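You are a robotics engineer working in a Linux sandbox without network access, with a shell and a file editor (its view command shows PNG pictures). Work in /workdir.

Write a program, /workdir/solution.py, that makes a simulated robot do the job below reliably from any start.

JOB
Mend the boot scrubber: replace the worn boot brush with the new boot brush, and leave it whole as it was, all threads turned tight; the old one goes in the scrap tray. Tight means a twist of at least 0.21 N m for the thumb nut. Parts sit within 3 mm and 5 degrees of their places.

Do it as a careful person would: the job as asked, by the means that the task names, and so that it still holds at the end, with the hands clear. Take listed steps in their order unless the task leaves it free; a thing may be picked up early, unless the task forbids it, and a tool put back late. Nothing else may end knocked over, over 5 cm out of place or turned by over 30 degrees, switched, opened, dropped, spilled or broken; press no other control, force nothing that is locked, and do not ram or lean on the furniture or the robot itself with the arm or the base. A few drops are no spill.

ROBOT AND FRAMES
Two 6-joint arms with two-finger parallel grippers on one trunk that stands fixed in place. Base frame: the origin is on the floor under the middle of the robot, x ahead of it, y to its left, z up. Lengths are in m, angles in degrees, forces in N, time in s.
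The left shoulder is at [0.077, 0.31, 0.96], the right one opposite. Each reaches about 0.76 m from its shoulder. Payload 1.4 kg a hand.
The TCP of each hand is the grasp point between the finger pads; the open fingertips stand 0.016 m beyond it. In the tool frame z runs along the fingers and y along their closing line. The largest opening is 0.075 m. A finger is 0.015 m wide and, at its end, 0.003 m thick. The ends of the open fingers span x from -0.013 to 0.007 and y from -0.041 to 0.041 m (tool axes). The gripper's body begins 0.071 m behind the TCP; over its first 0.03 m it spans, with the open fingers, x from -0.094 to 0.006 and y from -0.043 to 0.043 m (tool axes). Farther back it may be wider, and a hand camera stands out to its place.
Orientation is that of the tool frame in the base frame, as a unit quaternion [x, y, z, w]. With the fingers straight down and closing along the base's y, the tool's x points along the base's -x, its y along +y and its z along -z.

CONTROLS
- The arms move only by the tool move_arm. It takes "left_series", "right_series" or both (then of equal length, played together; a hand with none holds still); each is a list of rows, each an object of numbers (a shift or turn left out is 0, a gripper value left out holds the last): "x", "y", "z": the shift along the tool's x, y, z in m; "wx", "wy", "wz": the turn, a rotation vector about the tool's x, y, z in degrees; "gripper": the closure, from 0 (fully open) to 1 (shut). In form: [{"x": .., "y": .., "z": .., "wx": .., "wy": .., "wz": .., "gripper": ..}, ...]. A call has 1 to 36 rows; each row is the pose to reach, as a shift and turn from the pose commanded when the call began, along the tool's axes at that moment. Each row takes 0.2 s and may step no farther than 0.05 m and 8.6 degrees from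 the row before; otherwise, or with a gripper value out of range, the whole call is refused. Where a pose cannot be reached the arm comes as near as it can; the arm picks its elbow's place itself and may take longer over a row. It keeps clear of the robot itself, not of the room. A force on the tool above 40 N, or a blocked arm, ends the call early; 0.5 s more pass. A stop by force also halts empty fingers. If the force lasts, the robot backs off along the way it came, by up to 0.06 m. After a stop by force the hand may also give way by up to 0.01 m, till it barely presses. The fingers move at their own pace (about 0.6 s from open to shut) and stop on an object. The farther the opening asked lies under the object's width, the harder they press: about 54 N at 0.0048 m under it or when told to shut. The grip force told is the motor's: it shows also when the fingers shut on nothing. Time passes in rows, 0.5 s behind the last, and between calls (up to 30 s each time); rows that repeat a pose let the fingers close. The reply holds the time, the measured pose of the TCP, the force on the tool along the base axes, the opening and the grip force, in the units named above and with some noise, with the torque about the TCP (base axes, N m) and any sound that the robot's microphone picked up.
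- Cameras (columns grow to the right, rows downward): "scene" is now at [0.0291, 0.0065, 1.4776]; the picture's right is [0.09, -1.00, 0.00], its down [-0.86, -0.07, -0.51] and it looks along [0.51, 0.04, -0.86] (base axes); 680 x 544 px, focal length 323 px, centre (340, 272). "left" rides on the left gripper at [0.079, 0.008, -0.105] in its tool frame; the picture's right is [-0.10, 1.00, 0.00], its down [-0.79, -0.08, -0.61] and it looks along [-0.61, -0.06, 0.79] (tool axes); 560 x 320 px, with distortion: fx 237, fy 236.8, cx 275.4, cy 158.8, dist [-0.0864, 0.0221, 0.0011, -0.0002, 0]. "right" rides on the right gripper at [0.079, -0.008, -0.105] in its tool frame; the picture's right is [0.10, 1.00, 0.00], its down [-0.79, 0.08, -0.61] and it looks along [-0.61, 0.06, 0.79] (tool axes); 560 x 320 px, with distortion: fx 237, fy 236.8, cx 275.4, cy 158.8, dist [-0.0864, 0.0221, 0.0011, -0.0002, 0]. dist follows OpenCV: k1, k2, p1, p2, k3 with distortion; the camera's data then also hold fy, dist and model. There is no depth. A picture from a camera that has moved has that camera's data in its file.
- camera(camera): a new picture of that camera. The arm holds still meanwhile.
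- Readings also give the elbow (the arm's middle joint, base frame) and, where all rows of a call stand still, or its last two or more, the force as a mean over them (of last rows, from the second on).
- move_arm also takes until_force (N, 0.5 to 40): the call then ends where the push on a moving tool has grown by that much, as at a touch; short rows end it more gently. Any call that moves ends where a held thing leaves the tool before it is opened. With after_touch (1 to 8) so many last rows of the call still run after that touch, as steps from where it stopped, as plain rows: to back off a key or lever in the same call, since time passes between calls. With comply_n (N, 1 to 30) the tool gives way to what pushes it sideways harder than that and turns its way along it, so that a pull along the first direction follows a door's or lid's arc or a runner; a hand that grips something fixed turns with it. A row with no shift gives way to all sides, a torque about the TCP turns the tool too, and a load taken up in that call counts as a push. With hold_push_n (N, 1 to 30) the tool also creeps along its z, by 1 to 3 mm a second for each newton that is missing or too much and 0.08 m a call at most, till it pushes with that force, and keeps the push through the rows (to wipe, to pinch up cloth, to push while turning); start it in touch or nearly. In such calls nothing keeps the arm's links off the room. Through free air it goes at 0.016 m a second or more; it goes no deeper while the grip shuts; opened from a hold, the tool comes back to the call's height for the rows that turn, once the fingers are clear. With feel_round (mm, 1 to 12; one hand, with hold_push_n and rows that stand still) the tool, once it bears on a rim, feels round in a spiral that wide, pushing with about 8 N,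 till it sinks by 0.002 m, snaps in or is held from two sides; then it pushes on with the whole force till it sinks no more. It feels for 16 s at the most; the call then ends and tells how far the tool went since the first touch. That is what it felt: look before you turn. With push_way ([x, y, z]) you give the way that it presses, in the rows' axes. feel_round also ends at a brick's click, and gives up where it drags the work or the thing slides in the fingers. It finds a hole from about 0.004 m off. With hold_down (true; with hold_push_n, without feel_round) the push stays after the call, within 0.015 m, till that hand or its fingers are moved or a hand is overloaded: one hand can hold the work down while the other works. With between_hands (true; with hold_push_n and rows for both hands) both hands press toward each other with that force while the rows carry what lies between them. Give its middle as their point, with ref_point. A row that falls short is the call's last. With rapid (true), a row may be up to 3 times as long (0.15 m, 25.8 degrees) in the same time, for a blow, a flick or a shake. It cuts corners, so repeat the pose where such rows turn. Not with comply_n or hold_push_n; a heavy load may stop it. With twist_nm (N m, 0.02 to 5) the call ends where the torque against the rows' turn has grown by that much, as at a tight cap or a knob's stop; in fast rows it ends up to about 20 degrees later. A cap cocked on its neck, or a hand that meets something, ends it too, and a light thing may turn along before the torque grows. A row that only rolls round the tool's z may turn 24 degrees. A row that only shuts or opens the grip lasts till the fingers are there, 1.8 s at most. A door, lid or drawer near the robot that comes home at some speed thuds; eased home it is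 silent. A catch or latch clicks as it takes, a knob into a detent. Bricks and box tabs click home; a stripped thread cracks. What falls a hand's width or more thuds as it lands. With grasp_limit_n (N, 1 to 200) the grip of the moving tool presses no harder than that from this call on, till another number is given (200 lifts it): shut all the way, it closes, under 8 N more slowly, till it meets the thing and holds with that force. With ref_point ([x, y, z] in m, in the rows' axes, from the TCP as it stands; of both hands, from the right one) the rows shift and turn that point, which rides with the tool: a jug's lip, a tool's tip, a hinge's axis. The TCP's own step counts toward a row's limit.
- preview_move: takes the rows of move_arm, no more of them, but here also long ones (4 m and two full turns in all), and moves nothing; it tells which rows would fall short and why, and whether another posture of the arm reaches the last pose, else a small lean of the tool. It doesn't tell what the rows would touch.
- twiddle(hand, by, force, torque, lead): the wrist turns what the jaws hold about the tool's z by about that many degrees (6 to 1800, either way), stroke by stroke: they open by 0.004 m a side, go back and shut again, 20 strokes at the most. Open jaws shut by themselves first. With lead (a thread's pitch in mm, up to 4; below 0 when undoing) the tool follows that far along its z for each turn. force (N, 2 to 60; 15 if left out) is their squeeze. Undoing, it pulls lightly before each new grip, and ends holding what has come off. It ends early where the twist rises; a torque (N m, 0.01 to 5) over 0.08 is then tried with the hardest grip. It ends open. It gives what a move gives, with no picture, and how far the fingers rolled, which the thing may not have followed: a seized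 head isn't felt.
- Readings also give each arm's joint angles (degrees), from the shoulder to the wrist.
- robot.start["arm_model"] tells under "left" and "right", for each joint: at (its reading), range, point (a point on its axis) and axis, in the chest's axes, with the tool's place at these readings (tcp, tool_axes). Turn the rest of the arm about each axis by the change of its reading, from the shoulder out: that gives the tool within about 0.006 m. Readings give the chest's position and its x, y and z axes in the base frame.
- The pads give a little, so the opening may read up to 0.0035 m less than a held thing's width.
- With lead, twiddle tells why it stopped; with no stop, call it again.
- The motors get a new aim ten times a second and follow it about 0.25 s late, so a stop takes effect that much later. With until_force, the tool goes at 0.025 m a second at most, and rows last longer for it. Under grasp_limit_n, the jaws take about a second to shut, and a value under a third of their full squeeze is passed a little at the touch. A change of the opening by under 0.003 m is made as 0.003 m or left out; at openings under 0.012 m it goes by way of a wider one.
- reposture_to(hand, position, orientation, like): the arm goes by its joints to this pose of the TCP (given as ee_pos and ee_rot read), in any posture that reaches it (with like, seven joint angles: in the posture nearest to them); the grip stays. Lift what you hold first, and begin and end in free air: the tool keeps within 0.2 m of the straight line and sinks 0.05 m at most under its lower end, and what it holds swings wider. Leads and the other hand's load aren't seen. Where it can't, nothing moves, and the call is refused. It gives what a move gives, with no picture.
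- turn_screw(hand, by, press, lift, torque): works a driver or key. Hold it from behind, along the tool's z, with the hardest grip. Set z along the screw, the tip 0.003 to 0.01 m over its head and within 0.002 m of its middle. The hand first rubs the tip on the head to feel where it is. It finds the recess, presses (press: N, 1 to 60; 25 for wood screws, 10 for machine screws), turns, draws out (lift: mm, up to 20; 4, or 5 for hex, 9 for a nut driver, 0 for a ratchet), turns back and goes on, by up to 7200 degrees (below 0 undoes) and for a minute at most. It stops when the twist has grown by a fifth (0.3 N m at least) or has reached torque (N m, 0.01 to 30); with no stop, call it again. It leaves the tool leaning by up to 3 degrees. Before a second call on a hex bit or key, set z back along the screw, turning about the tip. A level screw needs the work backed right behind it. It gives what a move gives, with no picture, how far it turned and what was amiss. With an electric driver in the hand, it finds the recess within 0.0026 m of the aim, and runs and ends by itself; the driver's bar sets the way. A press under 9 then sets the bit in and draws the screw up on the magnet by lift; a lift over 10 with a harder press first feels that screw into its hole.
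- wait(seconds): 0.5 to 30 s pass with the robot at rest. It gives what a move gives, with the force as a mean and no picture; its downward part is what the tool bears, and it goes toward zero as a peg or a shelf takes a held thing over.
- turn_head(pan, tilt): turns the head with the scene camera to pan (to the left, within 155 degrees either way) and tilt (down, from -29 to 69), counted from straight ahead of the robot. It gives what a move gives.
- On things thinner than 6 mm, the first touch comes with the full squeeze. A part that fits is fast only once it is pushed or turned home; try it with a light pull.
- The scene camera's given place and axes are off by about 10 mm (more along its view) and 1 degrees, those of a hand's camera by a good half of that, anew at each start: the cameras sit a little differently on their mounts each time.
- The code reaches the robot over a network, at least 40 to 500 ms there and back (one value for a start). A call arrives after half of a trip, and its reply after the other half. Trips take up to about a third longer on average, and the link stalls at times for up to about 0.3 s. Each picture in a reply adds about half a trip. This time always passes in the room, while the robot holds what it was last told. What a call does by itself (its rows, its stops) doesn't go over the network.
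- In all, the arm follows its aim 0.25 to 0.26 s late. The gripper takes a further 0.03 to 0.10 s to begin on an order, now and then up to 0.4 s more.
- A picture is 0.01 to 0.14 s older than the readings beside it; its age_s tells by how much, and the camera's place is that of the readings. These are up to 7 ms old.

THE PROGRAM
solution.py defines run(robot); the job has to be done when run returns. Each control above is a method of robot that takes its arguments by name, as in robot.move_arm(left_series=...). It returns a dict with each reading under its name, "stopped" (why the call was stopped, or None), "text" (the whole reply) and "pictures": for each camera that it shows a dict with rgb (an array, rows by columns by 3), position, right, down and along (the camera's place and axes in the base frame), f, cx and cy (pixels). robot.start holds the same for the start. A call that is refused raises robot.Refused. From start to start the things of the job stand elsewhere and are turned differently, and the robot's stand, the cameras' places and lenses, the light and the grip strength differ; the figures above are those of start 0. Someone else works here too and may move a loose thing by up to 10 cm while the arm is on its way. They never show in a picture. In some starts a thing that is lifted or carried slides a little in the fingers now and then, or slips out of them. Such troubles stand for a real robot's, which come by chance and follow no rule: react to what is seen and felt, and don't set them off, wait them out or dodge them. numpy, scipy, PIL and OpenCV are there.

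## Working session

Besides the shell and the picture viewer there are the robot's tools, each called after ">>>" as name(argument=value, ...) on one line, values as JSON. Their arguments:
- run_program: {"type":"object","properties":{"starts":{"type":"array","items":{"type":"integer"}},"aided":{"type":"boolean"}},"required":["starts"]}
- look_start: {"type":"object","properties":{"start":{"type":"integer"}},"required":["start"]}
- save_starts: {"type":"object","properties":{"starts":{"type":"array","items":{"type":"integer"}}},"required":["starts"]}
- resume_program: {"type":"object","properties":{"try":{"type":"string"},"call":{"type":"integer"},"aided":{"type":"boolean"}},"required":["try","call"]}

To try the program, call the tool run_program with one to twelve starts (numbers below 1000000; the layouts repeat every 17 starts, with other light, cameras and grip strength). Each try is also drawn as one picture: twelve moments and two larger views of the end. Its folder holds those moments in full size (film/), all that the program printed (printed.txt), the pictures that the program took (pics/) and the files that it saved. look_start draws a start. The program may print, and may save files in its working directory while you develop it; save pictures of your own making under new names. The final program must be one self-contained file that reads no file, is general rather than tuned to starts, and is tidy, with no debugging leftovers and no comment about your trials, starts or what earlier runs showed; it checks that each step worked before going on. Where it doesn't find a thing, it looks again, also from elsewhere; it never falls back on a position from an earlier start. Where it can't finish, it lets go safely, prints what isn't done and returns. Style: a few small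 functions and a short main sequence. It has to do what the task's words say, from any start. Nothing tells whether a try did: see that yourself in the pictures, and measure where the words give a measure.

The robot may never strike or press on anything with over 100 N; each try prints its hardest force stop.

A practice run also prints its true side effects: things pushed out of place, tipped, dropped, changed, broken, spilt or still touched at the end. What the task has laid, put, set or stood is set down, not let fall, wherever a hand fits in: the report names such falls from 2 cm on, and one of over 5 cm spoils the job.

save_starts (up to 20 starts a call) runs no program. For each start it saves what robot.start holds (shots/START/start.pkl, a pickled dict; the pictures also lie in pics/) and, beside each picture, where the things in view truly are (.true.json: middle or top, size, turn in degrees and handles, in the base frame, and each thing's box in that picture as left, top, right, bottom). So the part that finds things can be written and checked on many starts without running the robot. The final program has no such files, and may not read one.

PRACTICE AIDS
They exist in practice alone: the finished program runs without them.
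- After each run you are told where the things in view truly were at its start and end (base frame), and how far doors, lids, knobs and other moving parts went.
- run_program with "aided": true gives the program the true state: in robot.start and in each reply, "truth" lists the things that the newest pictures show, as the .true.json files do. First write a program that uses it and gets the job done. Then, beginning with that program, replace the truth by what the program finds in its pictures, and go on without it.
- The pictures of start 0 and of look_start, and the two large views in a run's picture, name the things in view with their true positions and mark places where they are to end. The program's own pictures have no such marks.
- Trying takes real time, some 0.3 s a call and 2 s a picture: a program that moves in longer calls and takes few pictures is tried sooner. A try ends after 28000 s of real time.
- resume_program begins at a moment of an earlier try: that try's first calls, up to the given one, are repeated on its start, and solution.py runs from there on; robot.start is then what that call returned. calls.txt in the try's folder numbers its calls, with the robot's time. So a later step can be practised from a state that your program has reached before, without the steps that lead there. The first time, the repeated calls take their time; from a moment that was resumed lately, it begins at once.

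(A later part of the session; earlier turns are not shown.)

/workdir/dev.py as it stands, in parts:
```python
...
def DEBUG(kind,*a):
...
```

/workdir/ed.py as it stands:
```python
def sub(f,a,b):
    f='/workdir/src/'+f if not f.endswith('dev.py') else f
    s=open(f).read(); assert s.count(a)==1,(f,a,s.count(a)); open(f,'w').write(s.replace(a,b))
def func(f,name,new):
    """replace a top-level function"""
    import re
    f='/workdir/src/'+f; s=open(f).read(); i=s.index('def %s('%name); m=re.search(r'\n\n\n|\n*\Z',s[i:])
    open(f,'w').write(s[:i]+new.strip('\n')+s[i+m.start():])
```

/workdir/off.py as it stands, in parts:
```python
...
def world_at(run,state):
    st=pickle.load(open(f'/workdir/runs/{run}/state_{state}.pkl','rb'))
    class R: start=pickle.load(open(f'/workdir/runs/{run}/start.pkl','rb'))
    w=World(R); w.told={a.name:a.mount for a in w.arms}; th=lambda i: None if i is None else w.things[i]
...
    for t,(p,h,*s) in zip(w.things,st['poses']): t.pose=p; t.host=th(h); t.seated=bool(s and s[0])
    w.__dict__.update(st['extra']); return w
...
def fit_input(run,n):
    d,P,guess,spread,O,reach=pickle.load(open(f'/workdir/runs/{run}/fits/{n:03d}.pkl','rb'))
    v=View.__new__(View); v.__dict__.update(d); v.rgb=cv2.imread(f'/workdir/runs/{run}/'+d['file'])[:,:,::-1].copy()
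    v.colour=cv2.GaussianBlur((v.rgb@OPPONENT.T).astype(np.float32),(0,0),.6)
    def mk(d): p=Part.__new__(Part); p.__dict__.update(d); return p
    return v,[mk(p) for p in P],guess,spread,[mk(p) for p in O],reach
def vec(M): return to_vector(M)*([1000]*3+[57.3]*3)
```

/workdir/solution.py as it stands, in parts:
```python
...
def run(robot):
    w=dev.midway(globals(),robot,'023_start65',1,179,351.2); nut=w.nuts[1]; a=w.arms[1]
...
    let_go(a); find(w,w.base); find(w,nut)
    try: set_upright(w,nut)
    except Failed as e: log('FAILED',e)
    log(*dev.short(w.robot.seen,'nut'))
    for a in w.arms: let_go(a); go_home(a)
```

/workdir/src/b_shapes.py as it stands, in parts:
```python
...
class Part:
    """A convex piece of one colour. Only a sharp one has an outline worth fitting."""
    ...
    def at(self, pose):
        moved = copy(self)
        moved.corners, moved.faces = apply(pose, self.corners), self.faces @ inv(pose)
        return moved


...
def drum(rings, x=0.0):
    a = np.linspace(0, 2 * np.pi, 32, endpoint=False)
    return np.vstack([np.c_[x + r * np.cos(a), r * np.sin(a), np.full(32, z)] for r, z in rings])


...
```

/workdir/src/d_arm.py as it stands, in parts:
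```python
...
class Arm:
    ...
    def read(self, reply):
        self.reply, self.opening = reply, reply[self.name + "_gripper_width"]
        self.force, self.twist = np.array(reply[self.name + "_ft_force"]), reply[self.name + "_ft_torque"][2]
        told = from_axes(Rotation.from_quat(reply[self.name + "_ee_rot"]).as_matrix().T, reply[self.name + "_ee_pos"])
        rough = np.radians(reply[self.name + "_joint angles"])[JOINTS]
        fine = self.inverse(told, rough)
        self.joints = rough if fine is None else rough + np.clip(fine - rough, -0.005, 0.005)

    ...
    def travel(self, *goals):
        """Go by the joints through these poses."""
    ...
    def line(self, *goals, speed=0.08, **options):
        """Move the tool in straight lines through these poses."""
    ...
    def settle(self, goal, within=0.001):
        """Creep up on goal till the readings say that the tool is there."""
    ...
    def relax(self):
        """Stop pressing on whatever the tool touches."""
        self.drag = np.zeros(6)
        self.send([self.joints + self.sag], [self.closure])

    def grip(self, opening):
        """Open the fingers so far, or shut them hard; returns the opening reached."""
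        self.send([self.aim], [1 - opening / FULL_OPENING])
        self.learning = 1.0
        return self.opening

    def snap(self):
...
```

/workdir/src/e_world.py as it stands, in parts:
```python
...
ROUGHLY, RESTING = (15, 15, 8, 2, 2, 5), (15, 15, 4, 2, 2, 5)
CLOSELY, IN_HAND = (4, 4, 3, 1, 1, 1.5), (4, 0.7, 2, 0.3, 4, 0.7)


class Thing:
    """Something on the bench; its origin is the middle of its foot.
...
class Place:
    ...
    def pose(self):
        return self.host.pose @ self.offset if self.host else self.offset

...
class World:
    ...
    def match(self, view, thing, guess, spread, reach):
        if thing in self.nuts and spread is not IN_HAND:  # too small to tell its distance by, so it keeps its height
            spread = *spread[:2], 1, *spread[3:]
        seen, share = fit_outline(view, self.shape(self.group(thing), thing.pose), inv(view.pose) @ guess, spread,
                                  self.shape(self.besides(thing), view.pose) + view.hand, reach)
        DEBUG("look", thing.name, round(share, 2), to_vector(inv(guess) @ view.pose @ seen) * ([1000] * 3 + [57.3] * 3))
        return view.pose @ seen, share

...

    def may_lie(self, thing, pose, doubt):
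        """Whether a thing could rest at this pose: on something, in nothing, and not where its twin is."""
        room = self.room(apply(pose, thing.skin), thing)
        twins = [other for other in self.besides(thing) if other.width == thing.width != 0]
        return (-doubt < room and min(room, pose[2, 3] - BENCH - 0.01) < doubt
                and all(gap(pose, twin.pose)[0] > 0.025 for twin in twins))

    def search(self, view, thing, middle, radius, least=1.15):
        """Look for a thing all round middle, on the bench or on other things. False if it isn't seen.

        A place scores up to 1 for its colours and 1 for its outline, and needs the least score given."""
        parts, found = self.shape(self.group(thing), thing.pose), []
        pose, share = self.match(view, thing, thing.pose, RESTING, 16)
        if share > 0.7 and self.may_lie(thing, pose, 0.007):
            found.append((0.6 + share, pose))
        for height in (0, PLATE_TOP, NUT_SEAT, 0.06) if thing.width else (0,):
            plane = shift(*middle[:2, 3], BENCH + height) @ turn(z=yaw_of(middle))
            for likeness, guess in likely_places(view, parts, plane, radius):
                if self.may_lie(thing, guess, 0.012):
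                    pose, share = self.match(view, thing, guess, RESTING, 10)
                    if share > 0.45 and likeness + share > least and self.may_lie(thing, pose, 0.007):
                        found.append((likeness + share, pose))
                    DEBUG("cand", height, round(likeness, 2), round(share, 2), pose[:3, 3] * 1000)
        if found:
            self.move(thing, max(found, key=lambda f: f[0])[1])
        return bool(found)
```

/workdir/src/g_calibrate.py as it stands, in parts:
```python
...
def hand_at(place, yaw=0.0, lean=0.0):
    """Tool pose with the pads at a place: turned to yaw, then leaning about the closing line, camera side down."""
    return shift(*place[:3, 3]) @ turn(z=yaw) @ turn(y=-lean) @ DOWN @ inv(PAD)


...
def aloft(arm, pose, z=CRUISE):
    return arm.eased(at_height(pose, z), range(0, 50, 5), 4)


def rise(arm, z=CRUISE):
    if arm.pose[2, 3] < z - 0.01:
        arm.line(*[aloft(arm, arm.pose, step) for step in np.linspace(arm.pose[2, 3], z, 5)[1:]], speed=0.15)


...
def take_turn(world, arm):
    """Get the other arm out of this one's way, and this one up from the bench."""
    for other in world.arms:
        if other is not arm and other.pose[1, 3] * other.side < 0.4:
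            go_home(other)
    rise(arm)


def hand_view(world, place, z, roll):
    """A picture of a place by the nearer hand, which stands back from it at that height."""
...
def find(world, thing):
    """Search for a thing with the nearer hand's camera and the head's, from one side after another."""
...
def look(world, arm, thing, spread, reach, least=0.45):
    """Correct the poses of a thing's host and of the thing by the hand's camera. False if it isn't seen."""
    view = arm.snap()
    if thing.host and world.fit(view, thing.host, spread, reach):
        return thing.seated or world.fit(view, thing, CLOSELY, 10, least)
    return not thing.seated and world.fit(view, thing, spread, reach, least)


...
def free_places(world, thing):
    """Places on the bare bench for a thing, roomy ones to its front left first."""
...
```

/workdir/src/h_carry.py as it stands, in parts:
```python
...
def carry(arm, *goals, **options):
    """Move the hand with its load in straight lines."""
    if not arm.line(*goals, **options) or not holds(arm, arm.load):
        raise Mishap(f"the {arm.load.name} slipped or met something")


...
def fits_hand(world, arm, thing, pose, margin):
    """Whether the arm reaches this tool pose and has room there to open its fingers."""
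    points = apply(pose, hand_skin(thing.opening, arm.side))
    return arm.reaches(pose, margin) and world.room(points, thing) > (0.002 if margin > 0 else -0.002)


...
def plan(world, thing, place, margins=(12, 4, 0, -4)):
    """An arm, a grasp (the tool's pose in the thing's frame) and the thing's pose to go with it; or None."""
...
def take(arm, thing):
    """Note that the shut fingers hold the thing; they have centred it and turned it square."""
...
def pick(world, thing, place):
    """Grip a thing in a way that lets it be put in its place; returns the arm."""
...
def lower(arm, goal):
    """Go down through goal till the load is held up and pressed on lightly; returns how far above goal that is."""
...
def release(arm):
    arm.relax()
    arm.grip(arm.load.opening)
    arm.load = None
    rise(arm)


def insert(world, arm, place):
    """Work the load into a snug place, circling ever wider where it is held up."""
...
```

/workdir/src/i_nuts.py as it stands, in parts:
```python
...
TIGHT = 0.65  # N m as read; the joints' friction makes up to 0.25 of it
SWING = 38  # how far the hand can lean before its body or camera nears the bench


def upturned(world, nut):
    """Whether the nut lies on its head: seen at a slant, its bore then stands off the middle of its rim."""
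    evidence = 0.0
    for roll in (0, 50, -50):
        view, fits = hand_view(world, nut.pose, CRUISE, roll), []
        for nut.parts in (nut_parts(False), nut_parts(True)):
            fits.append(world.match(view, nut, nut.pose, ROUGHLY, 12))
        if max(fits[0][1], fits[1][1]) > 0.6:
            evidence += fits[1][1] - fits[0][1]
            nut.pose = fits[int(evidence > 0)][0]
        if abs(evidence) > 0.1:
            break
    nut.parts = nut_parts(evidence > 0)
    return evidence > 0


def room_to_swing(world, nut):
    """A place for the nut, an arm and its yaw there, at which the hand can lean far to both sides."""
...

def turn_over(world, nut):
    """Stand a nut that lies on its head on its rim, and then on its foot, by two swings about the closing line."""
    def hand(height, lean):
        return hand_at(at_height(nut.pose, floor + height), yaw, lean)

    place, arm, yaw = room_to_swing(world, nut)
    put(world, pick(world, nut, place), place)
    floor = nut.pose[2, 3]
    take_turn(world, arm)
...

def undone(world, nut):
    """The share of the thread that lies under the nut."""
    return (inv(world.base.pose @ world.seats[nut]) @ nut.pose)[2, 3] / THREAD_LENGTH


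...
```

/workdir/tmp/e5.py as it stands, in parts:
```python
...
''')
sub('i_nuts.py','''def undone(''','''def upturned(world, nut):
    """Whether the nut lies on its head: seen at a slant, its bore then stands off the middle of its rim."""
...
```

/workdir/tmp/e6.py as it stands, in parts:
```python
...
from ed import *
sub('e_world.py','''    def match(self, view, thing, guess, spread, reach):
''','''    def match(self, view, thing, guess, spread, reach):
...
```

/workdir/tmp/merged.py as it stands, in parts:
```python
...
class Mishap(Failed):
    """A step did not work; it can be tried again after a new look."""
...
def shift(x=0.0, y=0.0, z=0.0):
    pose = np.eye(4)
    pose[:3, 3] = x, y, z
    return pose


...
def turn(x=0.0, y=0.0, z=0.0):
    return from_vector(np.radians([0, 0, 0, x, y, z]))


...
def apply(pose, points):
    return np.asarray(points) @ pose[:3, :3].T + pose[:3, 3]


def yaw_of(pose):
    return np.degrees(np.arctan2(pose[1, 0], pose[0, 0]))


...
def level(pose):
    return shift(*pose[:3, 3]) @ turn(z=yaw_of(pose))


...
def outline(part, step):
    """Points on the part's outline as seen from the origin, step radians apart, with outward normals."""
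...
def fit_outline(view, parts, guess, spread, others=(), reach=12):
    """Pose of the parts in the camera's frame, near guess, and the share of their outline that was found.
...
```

View /workdir/tmp/m.png

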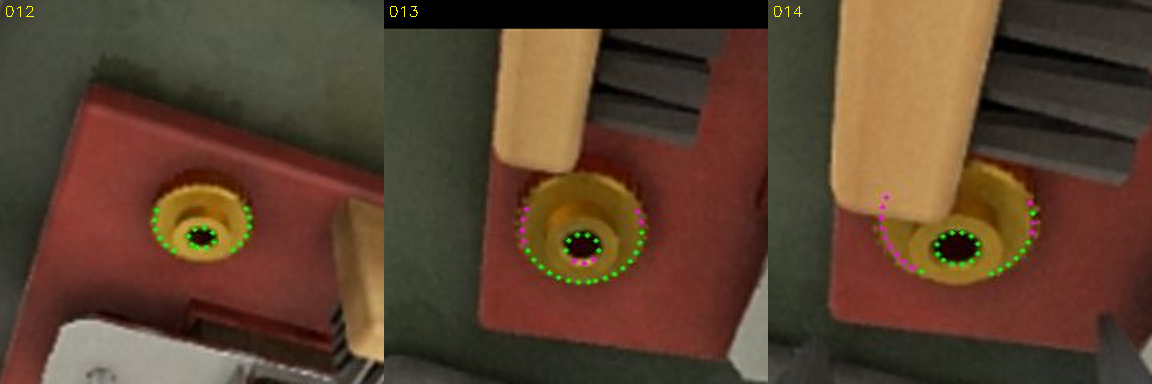

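```bash
cd /workdir && cat off.py; grep -h "^look .* nut" runs/023_start5*/dbg.txt | python -c "
import sys,re,numpy as np
A=[]
for l in sys.stdin:
    m=re.match(r'look \w+ nut ([\d.]+) \[(.*?)\]',l); A.append([float(m[1])]+[float(x) for x in m[2].split()])
A=np.array(A); A=A[A[:,0]>.5]; print(len(A),np.percentile(A,[10,50,90],axis=0).round(2))"; grep -h " w 3[0-3]\.\| w 2[89]\." runs/023_start5*/dbg.txt | grep -o " w [0-9.]*" | sort | uniq -c | sort -k1nr | head -8
```

```text
"""offline world from a run's saved state; arm put at a saved picture's pose"""
import sys; sys.path.insert(0,'/workdir')
import pickle,json,numpy as np,dev,cv2
dev.load(globals()); dev.SAVE[0]=False
def log(*a):
    with np.printoptions(precision=2,suppress=True,linewidth=200): print(*a)
dev.log=log
def world_at(run,state):
    st=pickle.load(open(f'/workdir/runs/{run}/state_{state}.pkl','rb'))
    class R: start=pickle.load(open(f'/workdir/runs/{run}/start.pkl','rb'))
    w=World(R); w.told={a.name:a.mount for a in w.arms}; th=lambda i: None if i is None else w.things[i]
    for a,d in zip(w.arms,st['arms']): d.pop('limits',0); a.__dict__.update(d); a.load=th(a.load)
    for t,(p,h,*s) in zip(w.things,st['poses']): t.pose=p; t.host=th(h); t.seated=bool(s and s[0])
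    w.__dict__.update(st['extra']); return w
def picture(run,n,cam):
    p=json.load(open(f'/workdir/runs/{run}/pics/{n:03d}_{cam}.json')); p['rgb']=cv2.imread(f'/workdir/runs/{run}/pics/{n:03d}_{cam}.png')[:,:,::-1].copy(); return p
def view_at(w,run,n,cam,opening):
    v=View(picture(run,n,cam)); a=w.arms[cam=='right']
    off=a.offsets; a.offsets=off*0; a.joints=a.solve(v.pose@inv(w.told[cam])); a.offsets=off; a.opening=opening
    v.pose=a.pose@a.mount; v.hand=[p.at(inv(a.mount)) for p in hand_parts(opening,a.side)]; return a,v
def fit_input(run,n):
    d,P,guess,spread,O,reach=pickle.load(open(f'/workdir/runs/{run}/fits/{n:03d}.pkl','rb'))
    v=View.__new__(View); v.__dict__.update(d); v.rgb=cv2.imread(f'/workdir/runs/{run}/'+d['file'])[:,:,::-1].copy()
    v.colour=cv2.GaussianBlur((v.rgb@OPPONENT.T).astype(np.float32),(0,0),.6)
    def mk(d): p=Part.__new__(Part); p.__dict__.update(d); return p
    return v,[mk(p) for p in P],guess,spread,[mk(p) for p in O],reach
def vec(M): return to_vector(M)*([1000]*3+[57.3]*3)
180 [[ 0.8  -1.19 -0.52 -1.02 -0.03 -0.57 -0.04]
 [ 0.94  0.17 -0.01 -0.07  0.   -0.02  0.  ]
 [ 1.    1.03  0.49  1.38  0.02  0.81  0.03]]
    376  w 29.6
    261  w 31.6
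    205  w 31.7
    128  w 29.8
    115  w 29.5
     71  w 31.4
     70  w 31.2
     57  w 31.0
```

```bash
cd /workdir && cat > tmp/r.py <<'E'
from off import *
def parts(r,h,top):
    return [Part(drum([(r, 0), (r, h-.5)]), "brass", False), Part(drum([(r, h-.5), (r-.3, h)]), "brass"),
            Part(drum([(8.5, h), (8.5, top)]), "brass", False), Part(drum([(4.2, top), (4.2, top+.1)]), "black")]
for r,h,top in ((15.5,10.3,17),(16,10.3,17),(16.5,10.3,17),(17,10.3,17),(16,10.3,18),(16.5,10.3,18),(16,11,18),(16.5,10,18.5),(16.5,9,18)):
    out=[]
    for run,n in (('026_start65',12),('026_start65',13),('026_start65',14),('025_start65',13)):
        v,P,g,s,O,reach=fit_input(run,n)
        p,sh=fit_outline(v,parts(r,h,top),g,s,O,reach)
        p2,sh2=fit_outline(v,parts(r,h,top),p,(15,15,15,1,1,1),O,6)
        out.append('%.2f dz %5.1f'%(sh,vec(inv(g)@p2)[2]))
    print(r,h,top,' | '.join(out))
E
python -c "
import sys; sys.path.insert(0,'.')
exec(open('tmp/r.py').read())"
```

```text
15.5 10.3 17 1.00 dz   6.2 | 0.71 dz  10.5 | 0.62 dz   8.2 | 0.74 dz  10.5
16 10.3 17 1.00 dz   1.6 | 1.00 dz   5.5 | 0.91 dz   4.8 | 0.97 dz   5.4
16.5 10.3 17 1.00 dz  -2.8 | 1.00 dz   1.3 | 0.94 dz   1.4 | 1.00 dz   0.9
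17 10.3 17 0.92 dz  -7.5 | 1.00 dz  -3.5 | 0.92 dz  -1.8 | 1.00 dz  -3.0
16 10.3 18 1.00 dz   1.1 | 0.90 dz   6.1 | 0.61 dz   5.5 | 0.97 dz   5.7
16.5 10.3 18 1.00 dz  -2.8 | 0.94 dz   1.5 | 0.94 dz   2.2 | 1.00 dz   1.5
16 11 18 1.00 dz   1.0 | 1.00 dz   5.0 | 0.97 dz   4.3 | 1.00 dz   4.9
16.5 10 18.5 1.00 dz  -3.0 | 0.84 dz   1.9 | 0.77 dz   3.8 | 0.87 dz   2.0
16.5 9 18 1.00 dz  -2.3 | 0.79 dz   2.8 | 0.63 dz   4.5 | 0.82 dz   2.6
```

```bash
cd /workdir && python - <<'E'
from ed import *
func('b_shapes.py','nut_parts','''
def nut_parts(upturned=False):
    """The side mirrors what is around it, so only the upper face has an outline."""
    disc, hub, radius = (0, 10.3, 16.4) if upturned else (6.7, 0, 15.5)
    return [Part(drum([(radius, disc), (radius, disc + 9.8)]), "brass", False),
            Part(drum([(radius, disc + 9.8), (radius - 0.3, disc + 10.3)]), "brass"),
            Part(drum([(8.5, hub), (8.5, hub + 6.7)]), "brass", False), Part(drum([(4.2, 17), (4.2, 17.1)]), "black")]
''')
E
```

```text
(no output)
```

>>> resume_program(try="023_start65", call=179, aided=true)

```text
start 65: the program ran to its end; ended at 452 s after 66 calls; force stops 0; side effects: none; picture: runs/027_start65/film.png
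truly, at the start (base frame, m): scrubber base middle [0.333, -0.05, 0.819], turned -77.0 degrees; new boot brush middle [0.357, 0.219, 0.802], turned -3.0 degrees; scraper frame middle [0.333, -0.05, 0.828], turned -77.0 degrees; thumb nut middle [0.306, 0.072, 0.828], turned -77.0 degrees; thumb nut middle [0.361, -0.172, 0.828], turned -77.0 degrees; worn boot brush middle [0.333, -0.05, 0.818], turned -77.0 degrees; scrap top [0.363, -0.329, 0.784], turned -92.0 degrees; scrap tray middle [0.363, -0.329, 0.795], turned -92.0 degrees; scrubber leaflet middle [0.598, -0.085, 0.913], turned -89.0 degrees; right bench drawer middle [0.356, -0.287, 0.662], slid to 0.0 (shut 0.0, open 0.33); middle bench drawer middle [0.356, 0.22, 0.662], slid to 0.0 (shut 0.0, open 0.33); sole brush middle [0.5, -0.48, 0.797], turned -70.0 degrees; olive duster middle [0.556, 0.334, 0.793], its own corners [[0.618, 0.396, 0.781], [0.499, 0.375, 0.782], [0.499, 0.304, 0.782], [0.62, 0.298, 0.782]], 36% lying open
truly, at the end (base frame, m): scrubber base middle [0.333, -0.05, 0.819], turned -77.0 degrees; new boot brush middle [0.357, 0.219, 0.802], turned -3.0 degrees; scraper frame middle [0.333, -0.05, 0.828], turned -77.0 degrees; thumb nut middle [0.242, 0.058, 0.807], turned -110.0 degrees; thumb nut middle [0.295, 0.433, 0.788], turned 32.0 degrees; worn boot brush middle [0.333, -0.05, 0.818], turned -77.0 degrees; scrap top [0.363, -0.329, 0.784], turned -92.0 degrees; scrap tray middle [0.363, -0.329, 0.795], turned -92.0 degrees; sole brush middle [0.5, -0.48, 0.797], turned -70.0 degrees; olive duster middle [0.556, 0.334, 0.793], its own corners [[0.618, 0.396, 0.781], [0.499, 0.375, 0.782], [0.499, 0.304, 0.782], [0.62, 0.298, 0.782]], 36% lying open; school shoe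 middle [0.571, 0.475, 0.815], turned 4.0 degrees; scrubber leaflet middle [0.598, -0.085, 0.913], turned -89.0 degrees
truly, parts that move: right bench drawer slides from 0 (shut) to 330 (open) mm: 0 at the start, 0 to 0 on the way, 0 at the end; middle bench drawer slides from 0 (shut) to 330 (open) mm: 0 at the start, 0 to 0 on the way, 0 at the end; right small cupboard door turns from 0 (shut) to 112 (open) degrees: 0 at the start, 0 to 0 on the way, 0 at the end; left bench drawer slides from 0 (shut) to 330 (open) mm: 0 at the start, 0 to 0 on the way, 0 at the end
```

```bash
cd /workdir && grep -v "nut 0.0 \|^cand 0[.0-9]* [.0-9]* 0.0 " runs/027_start65/dbg.txt | cut -c1-170 | tail -n +15 | head -120
```

```text
look right nut 0.69 [-3.6   0.92  0.04  0.1  -0.06 -0.21] fit (11, 26)
look right nut 1.0 [ 0.83  3.54 -0.05  0.13 -0.08  0.08] fit (12, 22)
plan right nut left 20 0 5.436905771172178 -17.980458997728277
plan right nut left 20 0 5.436905771172178 -17.980458997728277
  t367.1 r n 5 [ 257.13 -319.42 1024.15] F [-3.1  1.8 -4. ] Tz -0.05 w 74.9 g 0.0 {'rapid': True}
  t368.0 l n 1 [ 257.8   320.17 1030.6 ] F [-0.1  0.1  0.4] Tz 0.03 w 48.6 g 0.0 
  t372.9 l n 20 [ 274.48 -159.2   904.99] F [-3.   7.2 -1.7] Tz -0.06 w 48.6 g 0.1 {'rapid': True}
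look right nut 1.0 [ 4.48  1.09  0.25 -0.05 -1.29 -0.37] fit (13, 33)
  t374.9 l n 4 [ 278.82 -173.15  855.66] F [ 1.2 -3.8  1.5] Tz 0.01 w 48.6 g 0.1 
look right nut 0.97 [-0.03 -2.51  0.47 -0.15 -0.51  0.04] fit (14, 34)
  t377.3 l n 6 [ 277.53 -174.53  832.47] F [ 0.4 -0.1  2.1] Tz -0.06 w 48.6 g 0.0 
  t378.6 l n 3 [ 275.13 -170.75  826.98] F [-1.7  5.4  0.3] Tz -0.04 w 48.6 g 0.0 
settle 2 5.1
  t380.2 l n 4 [ 276.64 -172.6   829.74] F [-0.3  1.5 -1.6] Tz -0.02 w 48.6 g 0.0 
  t381.6 l n 3 [ 276.83 -173.09  830.01] F [ 2.4 -2.6 -0.2] Tz -0.05 w 48.6 g 0.1 
  t383.0 l n 3 [ 276.9  -176.34  819.5 ] F [-2.   2.8  1.2] Tz -0.05 w 48.6 g 0.1 
  t384.2 l n 1 [ 277.   -176.74  819.08] F [-2.4  5.5  1.2] Tz -0.06 w 29.4 g 54.2 
  t386.8 l n 9 [ 277.66 -176.04  882.44] F [-2.2  2.1 -3.7] Tz -0.01 w 29.4 g 54.0 
look right nut 0.96 [-0.39 -0.24  0.54  0.01 -0.31 -0.  ] fit (15, 24)
  t393.1 l n 25 [290.05 446.23 885.52] F [-4.6 -2.6 -2.2] Tz -0.01 w 29.4 g 54.2 
  t395.5 l n 6 [290.61 449.06 817.1 ] F [ 0.4 -0.5  1.4] Tz 0.02 w 29.4 g 54.2 
  t397.0 l n 3 [289.99 448.55 815.8 ] F [0.  0.2 1.4] Tz 0.0 w 29.4 g 54.4 
look right nut 0.96 [ 0.1  -0.03  0.07  0.   -0.47 -0.  ] fit (16, 24)
  t398.5 l n 2 [288.73 446.38 811.13] F [-1.2  0.2  0.7] Tz 0.05 w 29.4 g 53.9 
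lower 11.2 [-0.72 -1.49 11.55]
  t399.8 l n 2 [288.47 447.81 805.3 ] F [-1.2 -1.4  0.6] Tz -0.04 w 29.4 g 54.4 
lower 6.2 [-0.98 -0.06  5.72]
  t401.0 l n 2 [288.85 447.37 801.29] F [-0.7 -1.   0.3] Tz 0.02 w 29.4 g 54.2 
lower 1.2 [-0.6  -0.5   1.71]
  t402.3 l n 2 [289.61 447.38 796.77] F [-0.2  0.8  0.4] Tz 0.04 w 29.4 g 53.9 
lower -3.8 [ 0.16 -0.49 -2.82]
  t403.4 l n 2 [289.01 448.44 796.26] F [-1.2 -1.1  5. ] Tz 0.01 w 29.4 g 53.9 
lower -8.8 [-0.44  0.57 -3.32]
  t404.8 l n 3 [289.91 447.68 795.68] F [-4.1 -2.4 14.6] Tz 0.03 w 29.4 g 54.7 
lower -13.8 [ 0.45 -0.2  -3.91]
  t405.8 l n 1 [290.2  447.5  796.87] F [0.9 2.5 1.3] Tz -0.07 w 29.4 g 53.7 
  t407.1 l n 1 [291.01 443.61 797.16] F [ 0.  -0.7  2.1] Tz 0.03 w 49.3 g 0.0 
  t408.6 l n 4 [292.   446.13 907.78] F [ 0.  -0.4 -1.8] Tz -0.02 w 49.6 g 0.1 
  t409.6 l n 1 [284.4  448.37 907.62] F [4.3 1.1 0.3] Tz 0.04 w 49.6 g 0.0 {'rapid': True}
look right nut 0.94 [-1.38  3.21 -0.15  0.03 -0.06  0.44] fit (17, 32)
put right nut True 3.6
    truth 218 ('scrubber ', 333, -50, 819, -77.0, 0) ('new boot ', 357, 219, 802, -3.0, 0) ('scraper f', 333, -50, 828, -77.0, 0) ('thumb nut', 242, 58, 807, -110.0, 0) (
  t411.1 l n 1 [283.3  448.45 906.95] F [3.4 1.  0.2] Tz 0.02 w 49.6 g 0.1 
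  t413.0 l n 5 [285.37 446.19 903.85] F [-3.4 -4.3 -0.6] Tz -0.02 w 49.6 g 0.0 {'rapid': True}
  t414.8 l n 5 [288.97 449.48 838.34] F [0.8 0.6 2.5] Tz -0.05 w 49.6 g 0.1 
look right nut 0.91 [-2.63 -2.27 -0.26  0.58  0.04 -0.18] fit (18, 43)
  t417.5 l n 7 [288.53 451.76 838.58] F [-2.4 -4.4  1.1] Tz 0.05 w 49.6 g 0.0 
look right nut 0.95 [-0.81 -0.85 -0.53 -0.12 -0.17 -0.31] fit (19, 58)
  t419.9 l n 6 [285.24 449.22 813.65] F [ 0.3 -0.5  1. ] Tz 0.01 w 49.6 g 0.0 
  t421.3 l n 3 [287.22 448.71 812.4 ] F [-2.  -2.4  1.3] Tz -0.03 w 49.6 g 0.1 
  t422.7 l n 3 [286.29 449.14 799.69] F [-2.2 -1.9  0.4] Tz -0.01 w 49.6 g 0.0 
  t423.9 l n 1 [287.09 449.7  799.06] F [ 0.3 -1.1  1.2] Tz -0.02 w 31.7 g 53.3 
  t427.7 l n 15 [283.42 439.09 815.45] F [ 2.4  1.8 -0.7] Tz -0.08 w 31.7 g 54.1 
  t428.9 l n 2 [284.55 439.63 809.06] F [-0.5  0.6  1. ] Tz -0.03 w 31.7 g 53.6 
lower 10.8 [-0.02 -0.54  9.45]
  t430.1 l n 2 [284.19 439.79 803.4 ] F [-0.3 -0.4  1.8] Tz -0.05 w 31.7 g 54.0 
lower 5.8 [-0.38 -0.38  3.79]
  t431.3 l n 2 [285.99 441.46 802.86] F [-1.5 -1.7  7.7] Tz 0.01 w 31.7 g 53.7 
lower 0.8 [1.42 1.29 3.25]
  t432.7 l n 3 [289.71 445.32 802.44] F [-3.4 -2.7 11.7] Tz -0.01 w 31.7 g 53.8 
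lower -4.2 [5.14 5.14 2.83]
  t434.3 l n 4 [292.51 449.04 801.61] F [-2.7 -3.  15. ] Tz -0.01 w 31.7 g 54.0 
lower -9.2 [7.95 8.86 2.  ]
swung [296.09 462.8  795.97] 0.7798478528956357
  t435.3 l n 1 [293.23 449.56 802.82] F [-0.4  0.3  2.3] Tz 0.0 w 31.7 g 54.1 
  t436.4 l n 1 [295.44 450.07 803.65] F [-0.3  1.3  1.9] Tz -0.02 w 48.6 g 0.1 
  t437.4 l n 1 [296.47 456.44 809.64] F [ 0.4 -0.5 -2.8] Tz 0.06 w 48.6 g 0.1 
  t441.2 l n 15 [298.18 468.85 817.8 ] F [-2.5 -2.   1.1] Tz 0.0 w 48.6 g 0.1 
  t442.9 l n 4 [296.84 466.31 814.79] F [-0.4 -0.7  1.9] Tz -0.03 w 48.6 g 0.1 
settle 2 2.2
  t444.3 l n 3 [296.33 465.75 813.84] F [-0.4 -0.3  0.9] Tz 0.05 w 48.6 g 0.1 
  t445.4 l n 2 [296.98 466.16 803.77] F [-3.3 -2.4  1.9] Tz 0.06 w 48.6 g 0.0 
  t446.8 l n 1 [296.67 465.07 802.42] F [-2.3 -1.8  0.9] Tz 0.01 w 0.0 g 41.6 
FAILED the fingers missed the right nut
('thumb nut', 242, 58, 807, -110.0, 0) ('thumb nut', 295, 433, 788, 32.0, 0)
  t448.2 l n 1 [296.56 465.19 802.03] F [0.3 0.1 0.8] Tz -0.01 w 74.9 g 0.0 
  t449.8 l n 4 [298.38 466.98 902.98] F [4.6 3.3 0.8] Tz 0.0 w 74.9 g 0.0 
  t452.0 l n 7 [ 257.68  321.14 1028.74] F [2.6 0.5 1.7] Tz 0.03 w 74.9 g 0.1 {'rapid': True}
```

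```bash
cd /workdir && python - <<'E'
from ed import *
func('i_nuts.py','turn_over','''
def swing(arm, nut, yaw, hold):
    """Grip the nut at that height, swing it about the closing line, set it down and bring the camera over it."""
    def hand(height, lean):
        return hand_at(nut.pose @ shift(z=height), yaw, lean)

    arm.settle(hand(0.025, -SWING), 0.0015)
    arm.line(hand(hold, -SWING), speed=0.03, touching=True)
    arm.grip(0)
    take(arm, nut)
    carry(arm, hand(0.032, -SWING), hand(0.032, SWING))
    lower(arm, hand(0.015, SWING))
    nut.pose = shift(*apply(arm.pose @ inv(arm.grasp), [0, 0, 0.005])[:2], nut.pose[2, 3])
    arm.relax()
    arm.grip(nut.opening)
    arm.load = None
    arm.line(hand(0.05, SWING), hand(0.05, -SWING))


def turn_over(world, nut):
    """Stand a nut that lies on its head on its rim and then, unless it tips over by itself, on its foot."""
    place, arm, yaw = room_to_swing(world, nut)
    put(world, pick(world, nut, place), place)
    take_turn(world, arm)
    arm.grip(nut.opening)
    arm.travel(aloft(arm, hand_at(nut.pose, yaw)))
    for lean in (0, -SWING):
        arm.line(hand_at(nut.pose @ shift(z=0.05), yaw, lean))
        if not look(world, arm, nut, RESTING, 16):
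            raise Mishap(f"the {nut.name} is not where it was")
    swing(arm, nut, yaw, 0.011)
    nut.parts = nut_parts()
    if not world.search(arm.snap(), nut, nut.pose, 0.06):
        swing(arm, nut, yaw, 0.015)
    rise(arm)
''')
E
sed -i "s/    try: set_upright(w,nut)/    try: set_upright(w,nut); put(w,pick(w,nut,pl:=Place(w.base, shift(w.seats[nut][0, 3], -0.068, PLATE_TOP))),pl)/" solution.py; cat solution.py
```

```text
import sys; sys.path.insert(0,'/workdir')
import dev; dev.load(globals())
def run(robot):
    w=dev.midway(globals(),robot,'023_start65',1,179,351.2); nut=w.nuts[1]; a=w.arms[1]
    nut.pose=shift(*a.pose[:2,3],.85); nut.host=None; nut.seated=False; nut.mishaps=1
    let_go(a); find(w,w.base); find(w,nut)
    try: set_upright(w,nut); put(w,pick(w,nut,pl:=Place(w.base, shift(w.seats[nut][0, 3], -0.068, PLATE_TOP))),pl)
    except Failed as e: log('FAILED',e)
    log(*dev.short(w.robot.seen,'nut'))
    for a in w.arms: let_go(a); go_home(a)
```

>>> resume_program(try="023_start65", call=179, aided=true)

```text
start 65: the program ran to its end; ended at 454 s after 65 calls; force stops 0; side effects: none; picture: runs/028_start65/film.png
truly, at the start (base frame, m): scrubber base middle [0.333, -0.05, 0.819], turned -77.0 degrees; new boot brush middle [0.357, 0.219, 0.802], turned -3.0 degrees; scraper frame middle [0.333, -0.05, 0.828], turned -77.0 degrees; thumb nut middle [0.306, 0.072, 0.828], turned -77.0 degrees; thumb nut middle [0.361, -0.172, 0.828], turned -77.0 degrees; worn boot brush middle [0.333, -0.05, 0.818], turned -77.0 degrees; scrap top [0.363, -0.329, 0.784], turned -92.0 degrees; scrap tray middle [0.363, -0.329, 0.795], turned -92.0 degrees; scrubber leaflet middle [0.598, -0.085, 0.913], turned -89.0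 degrees; right bench drawer middle [0.356, -0.287, 0.662], slid to 0.0 (shut 0.0, open 0.33); middle bench drawer middle [0.356, 0.22, 0.662], slid to 0.0 (shut 0.0, open 0.33); sole brush middle [0.5, -0.48, 0.797], turned -70.0 degrees; olive duster middle [0.556, 0.334, 0.793], its own corners [[0.618, 0.396, 0.781], [0.499, 0.375, 0.782], [0.499, 0.304, 0.782], [0.62, 0.298, 0.782]], 36% lying open
truly, at the end (base frame, m): scrubber base middle [0.333, -0.05, 0.819], turned -77.0 degrees; new boot brush middle [0.357, 0.219, 0.802], turned -3.0 degrees; scraper frame middle [0.333, -0.05, 0.828], turned -77.0 degrees; thumb nut middle [0.242, 0.058, 0.807], turned -110.0 degrees; thumb nut middle [0.297, 0.421, 0.792], turned 25.0 degrees; worn boot brush middle [0.333, -0.05, 0.818], turned -77.0 degrees; scrap top [0.363, -0.329, 0.784], turned -92.0 degrees; scrap tray middle [0.363, -0.329, 0.795], turned -92.0 degrees; sole brush middle [0.5, -0.48, 0.797], turned -70.0 degrees; olive duster middle [0.556, 0.334, 0.793], its own corners [[0.618, 0.396, 0.781], [0.499, 0.375, 0.782], [0.499, 0.304, 0.782], [0.62, 0.298, 0.782]], 36% lying open; school shoe middle [0.571, 0.475, 0.815], turned 4.0 degrees; scrubber leaflet middle [0.598, -0.085, 0.913], turned -89.0 degrees
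truly, parts that move: right bench drawer slides from 0 (shut) to 330 (open) mm: 0 at the start, 0 to 0 on the way, 0 at the end; middle bench drawer slides from 0 (shut) to 330 (open) mm: 0 at the start, 0 to 0 on the way, 0 at the end; right small cupboard door turns from 0 (shut) to 112 (open) degrees: 0 at the start, 0 to 0 on the way, 0 at the end; left bench drawer slides from 0 (shut) to 330 (open) mm: 0 at the start, 0 to 0 on the way, 0 at the end
```

```bash
cd /workdir && grep -v "nut 0.0 \|^cand 0[.0-9]* [.0-9]* 0.0 " runs/028_start65/dbg.txt | cut -c1-150 | tail -n +56 | head -90
```

```text
  t411.6 l n 1 [281.98 446.46 905.86] F [0.  0.1 0.2] Tz 0.0 w 49.3 g 0.1 {'rapid': True}
look right nut 1.0 [-2.31  2.27 -0.24 -0.04  0.22  0.66] fit (18, 32)
put right nut True 3.4
    truth 218 ('scrubber ', 333, -50, 819, -77.0, 0) ('new boot ', 357, 219, 802, -3.0, 0) ('scraper f', 333, -50, 828, -77.0, 0) ('thumb nut', 242, 5
  t413.1 l n 1 [281.27 446.16 905.88] F [ 1.3 -0.1 -0.1] Tz 0.04 w 49.3 g 0.0 
  t414.9 l n 5 [285.94 444.53 904.04] F [-3.6 -3.1 -1. ] Tz -0.05 w 49.3 g 0.1 {'rapid': True}
  t416.7 l n 5 [289.27 448.92 838.55] F [-0.6  0.   2.3] Tz 0.01 w 49.3 g 0.1 
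look right nut 0.93 [-1.93 -1.89 -0.21  0.49 -0.39 -0.1 ] fit (19, 43)
  t419.4 l n 7 [288.42 450.24 838.49] F [-3.  -4.4  0.6] Tz 0.01 w 49.3 g 0.1 
look right nut 0.95 [-1.05 -0.97 -0.5  -0.2   0.18  0.27] fit (20, 58)
  t421.9 l n 6 [285.91 447.81 812.83] F [ 0.4 -0.3  1.4] Tz 0.07 w 49.3 g 0.0 
  t423.3 l n 3 [287.32 449.19 811.58] F [-1.2 -1.7  1. ] Tz 0.01 w 49.3 g 0.1 
  t424.8 l n 3 [286.46 448.44 798.56] F [-1.3 -0.3  0.4] Tz -0.01 w 49.3 g 0.0 
  t426.5 l n 1 [286.76 448.23 798.77] F [0.6 0.1 1.7] Tz -0.03 w 31.7 g 53.2 
  t430.6 l n 15 [281.8  438.24 814.71] F [ 3.5  0.9 -0.8] Tz 0.01 w 31.7 g 54.0 
  t431.8 l n 2 [284.23 439.14 807.64] F [-0.3  0.1  0.9] Tz 0.0 w 31.7 g 53.5 
lower 10.9 [-0.08 -0.18  8.83]
  t433.0 l n 2 [283.99 439.79 803.56] F [ 0.  -0.7  2. ] Tz -0.03 w 31.7 g 53.9 
lower 5.9 [-0.33  0.47  4.74]
  t434.1 l n 2 [286.39 441.09 803.08] F [-2.4 -1.1  7.1] Tz -0.01 w 31.7 g 53.6 
lower 0.9 [2.07 1.77 4.26]
  t435.5 l n 3 [290.31 446.47 802.59] F [-2.2 -2.4 10.1] Tz 0.01 w 31.7 g 53.7 
lower -4.1 [6.   7.15 3.78]
  t436.6 l n 1 [291.62 447.08 803.39] F [-0.4 -0.3  1.9] Tz 0.0 w 31.7 g 53.9 
  t437.8 l n 1 [293.03 447.29 803.93] F [0.6 0.7 1.9] Tz 0.02 w 48.6 g 0.1 
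  t441.7 l n 15 [296.23 465.67 834.7 ] F [-3.  -4.6  1. ] Tz -0.02 w 48.6 g 0.1 
look right nut 0.27 [-0.79  4.66  0.    0.04  0.23  0.2 ] fit (22, 44)
cand 0 0.61 0.27 [287.05 425.55 780.  ]
look right nut 0.4 [ 0.17  2.21 -0.14  0.17 -0.06 -0.24] fit (23, 48)
cand 0.0183 0.54 0.4 [288.01 426.11 798.16]
  t444.4 l n 6 [293.34 460.49 813.1 ] F [-0.7 -2.2  1.7] Tz -0.04 w 48.6 g 0.0 
  t445.8 l n 3 [295.07 463.08 811.48] F [-0.8 -2.1  1.1] Tz 0.02 w 48.6 g 0.1 
  t447.0 l n 2 [294.23 462.64 802.94] F [-1.4 -2.6  1.3] Tz 0.0 w 48.6 g 0.2 
  t448.2 l n 1 [294.12 462.33 802.24] F [ 0.3 -1.3  1.9] Tz 0.0 w 0.0 g 41.3 
FAILED the fingers missed the right nut
('thumb nut', 242, 58, 807, -110.0, 0) ('thumb nut', 297, 421, 792, 25.0, 47)
  t449.6 l n 1 [293.63 462.15 801.48] F [-1.  -1.4  1. ] Tz 0.03 w 74.9 g 0.1 
  t451.2 l n 4 [294.36 461.79 905.44] F [ 3.   2.8 -0.4] Tz 0.01 w 74.9 g 0.1 
  t453.4 l n 7 [ 257.33  321.91 1026.01] F [1.6 0.7 2.1] Tz 0.02 w 74.9 g 0.0 {'rapid': True}
```

```bash
cd /workdir && ls runs/028_start65/pics | tail -4; ls runs/028_start65/fits | tail -8; python - <<'E'
import cv2,numpy as np
a=cv2.imread('runs/028_start65/fits/v020.png'); import glob
b=cv2.imread(sorted(glob.glob('runs/028_start65/fits/v*.png'))[-1])
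cv2.imwrite('tmp/m.png',cv2.resize(np.hstack([a[:,130:430],b[:,130:430]]),None,fx=2.4,fy=2.4,interpolation=cv2.INTER_CUBIC))
E
```

```text
263_left.json
263_left.png
277_left.json
277_left.png
v014.png
v015.png
v016.png
v017.png
v018.png
v019.png
v020.png
v021.png
```

View /workdir/tmp/m.png

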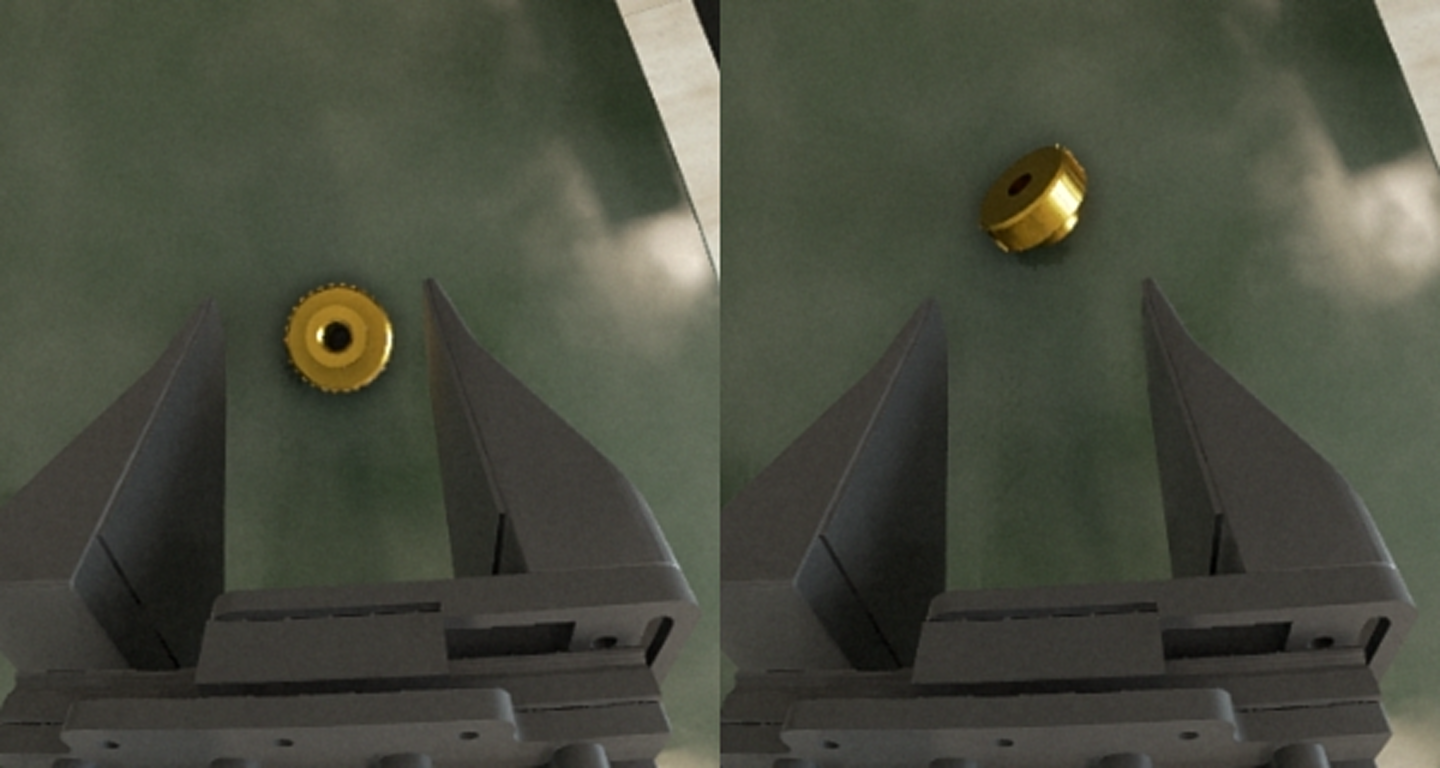

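```bash
cd /workdir && cp -r src tmp/src_028 && python - <<'E'
from ed import *
import re
func('b_shapes.py','nut_parts','''
@cache
def nut_parts(tilt=0):
    """A nut that rests tipped so far about y. Lying flat, its side mirrors the ground and shows no outline."""
    radius, aslant, tipped = 16.3 if tilt else 15.5, 0 < tilt < 180, turn(y=tilt) @ shift(z=-0.0118)
    parts = [Part(drum([(8.5, 0), (8.5, 6.7)]), "brass", aslant),
             Part(drum([(radius - 0.3, 6.7), (radius, 7.2)]), "brass", tilt > 0),
             Part(drum([(radius, 7.2), (radius, 16.5)]), "brass", aslant),
             Part(drum([(radius, 16.5), (radius - 0.3, 17)]), "brass", tilt < 180)]
    lowest = min(apply(tipped, part.corners)[:, 2].min() for part in parts)
    bores = [Part(drum([(4.2, z), (4.2, z + 0.1)]), "black") for z in (-0.1, 17)]
    return [part.at(shift(z=-lowest) @ tipped) for part in parts + bores]
''')
sub('e_world.py','''CLOSELY, IN_HAND = (4, 4, 3, 1, 1, 1.5), (4, 0.7, 2, 0.3, 4, 0.7)
''','''CLOSELY, IN_HAND = (4, 4, 3, 1, 1, 1.5), (4, 0.7, 2, 0.3, 4, 0.7)
# the tilts and yaws at which a nut can rest: upright, on its head, on hub and rim, on its rim
NUT_LIES = [(0, 0), (180, 0), *product((47, 90), range(0, 360, 30))]
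''')
sub('e_world.py','''    def may_lie(self''','''    def match_lies(self, view, nut, guess):
        """The match for each of the ways in which a nut can rest."""
        parts, matches = nut.parts, []
        for tilt, yaw in NUT_LIES:
            nut.parts = nut_parts(tilt)
            matches.append(self.match(view, nut, level(guess) @ turn(z=yaw), (15, 15, 1, 2, 2, 12), 12))
        nut.parts = parts
        return matches

    def may_lie(self''')
sub('e_world.py','''                    pose, share = self.match(view, thing, guess, RESTING, 10)
''','''                    pose, share = self.match(view, thing, guess, RESTING, 10)
                    if thing in self.nuts and likeness > 0.4 and share < 0.7:
                        pose, share = max(self.match_lies(view, thing, guess), key=lambda match: match[1])
''')
s=open('src/i_nuts.py').read()
i=s.index('def upturned'); j=s.index('def undone')
s=s[:i]+'''def find_tilt(world, nut):
    """Look at a loose nut from three sides and note how it lies; returns its tilt."""
    matches = [world.match_lies(hand_view(world, nut.pose, CRUISE, roll), nut, nut.pose) for roll in (50, -50, 0)]
    shares = np.array([[share for _, share in row] for row in matches])
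    lie = shares.sum(0).argmax()
    DEBUG("lies", [(NUT_LIES[k], shares[:, k].round(2).tolist()) for k in np.argsort(-shares.sum(0))[:4]])
    if shares[:, lie].max() < 0.6:
        raise Mishap(f"the {nut.name} is not clearly seen")
    tilt = NUT_LIES[lie][0]
    nut.pose, nut.parts = level(matches[shares[:, lie].argmax()][lie][0]), nut_parts(tilt)
    return tilt


def plan_swing(world, nut, pose, angle):
    """An arm, a yaw and two leans between which the hand turns a nut at this pose toward upright; or None."""
    arms = sorted(world.arms, key=lambda arm: -arm.side * pose[1, 3])
    for middle, arm, way in product((0, 14, -14), arms, (1, -1)):
        yaw, leans = yaw_of(pose) + 90 - 90 * way, middle + way * angle * np.array([-0.5, 0.5])
        poses = [hand_at(pose @ shift(z=nut.hold), yaw, lean) for lean in leans]
        if abs(leans).max() <= LEAN_MOST and all(fits_hand(world, arm, nut, hand, 4) for hand in poses):
            return arm, yaw, *leans
    return None


def swing(world, nut, arm, yaw, first, last):
    """Grip the nut with the hand at one lean, and set it down again at another."""
    def hand(height, lean):
        return hand_at(nut.pose @ shift(z=height), yaw, lean)

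    take_turn(world, arm)
    arm.grip(nut.opening)
    arm.travel(aloft(arm, hand(0, 0)))
    for lean in (0, first):
        arm.line(hand(0.05, lean))
        if not look(world, arm, nut, RESTING, 16, 0.3):
            raise Mishap(f"the {nut.name} is not where it was")
    arm.settle(hand(0.03, first), 0.0015)
    arm.line(hand(nut.hold, first), speed=0.03, touching=True)
    arm.grip(0)
    take(arm, nut)
    carry(arm, hand(0.03, first), hand(0.03, last))
    lower(arm, hand(nut.hold, last))
    release(arm)


def set_upright(world, nut):
    """Right a fallen nut, swing by swing. One that lies on its head takes a wide swing, on the open bench."""
    for _ in range(6):
        tilt = find_tilt(world, nut)
        if tilt == 0:
            return
        if tilt == 180:
            place = next((place for place in free_places(world, world.frame)
                          if plan_swing(world, nut, place.pose, 2 * LEAN_MOST) and plan(world, nut, place)), None)
            if place:
                put(world, pick(world, nut, place), place)
                nut.pose = shift(*nut.pose[:3, 3]) @ turn(z=yaw_of(place.pose))
        way = (tilt < 180 or place) and plan_swing(world, nut, nut.pose, 2 * LEAN_MOST if tilt == 180 else 47)
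        if not way:
            raise Mishap(f"there is no room to right the {nut.name}")
        DEBUG("swing", tilt, way[0].name, way[1:])
        swing(world, nut, *way)
        nut.parts = nut_parts()
        find(world, nut)
    raise Mishap(f"the {nut.name} does not stand upright")


'''+s[j:]
s=s.replace('SWING = 38  # how far','LEAN_MOST = 38  # how far')
open('src/i_nuts.py','w').write(s)
E
cat > tmp/t.py <<'E'
from off import *
import time
w=world_at('023_start65',1); nut=w.nuts[1]
for run,n,p in (('028_start65',22,(.287,.4255,.78)),('028_start65',19,None),('026_start65',11,None),('026_start65',13,None)):
    v,P,g,s,O,reach=fit_input(run,n); v.hand=[]
    guess=v.pose@g; nut.pose=guess; t=time.time()
    import io,contextlib
    with contextlib.redirect_stdout(io.StringIO()): m=w.match_lies(v,nut,guess)
    k=np.argsort([-x[1] for x in m])[:5]; print(n,round(time.time()-t,1),[(NUT_LIES[i],round(float(m[i][1]),2)) for i in k],round(m[0][1],2))
E
python -c "exec(open('tmp/t.py').read())"
```

```text
22 1.1 [((47, 300), 0.9), ((47, 270), 0.83), ((47, 330), 0.73), ((90, 300), 0.62), ((90, 270), 0.58)] 0.26
19 1.1 [((180, 0), 0.91), ((0, 0), 0.72), ((47, 60), 0.47), ((90, 60), 0.41), ((47, 150), 0.4)] 0.72
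11 1.0 [((180, 0), 1.0), ((0, 0), 0.69), ((90, 240), 0.54), ((47, 210), 0.51), ((47, 150), 0.5)] 0.69
13 1.0 [((180, 0), 1.0), ((0, 0), 0.75), ((90, 180), 0.55), ((47, 150), 0.55), ((47, 180), 0.54)] 0.75
```

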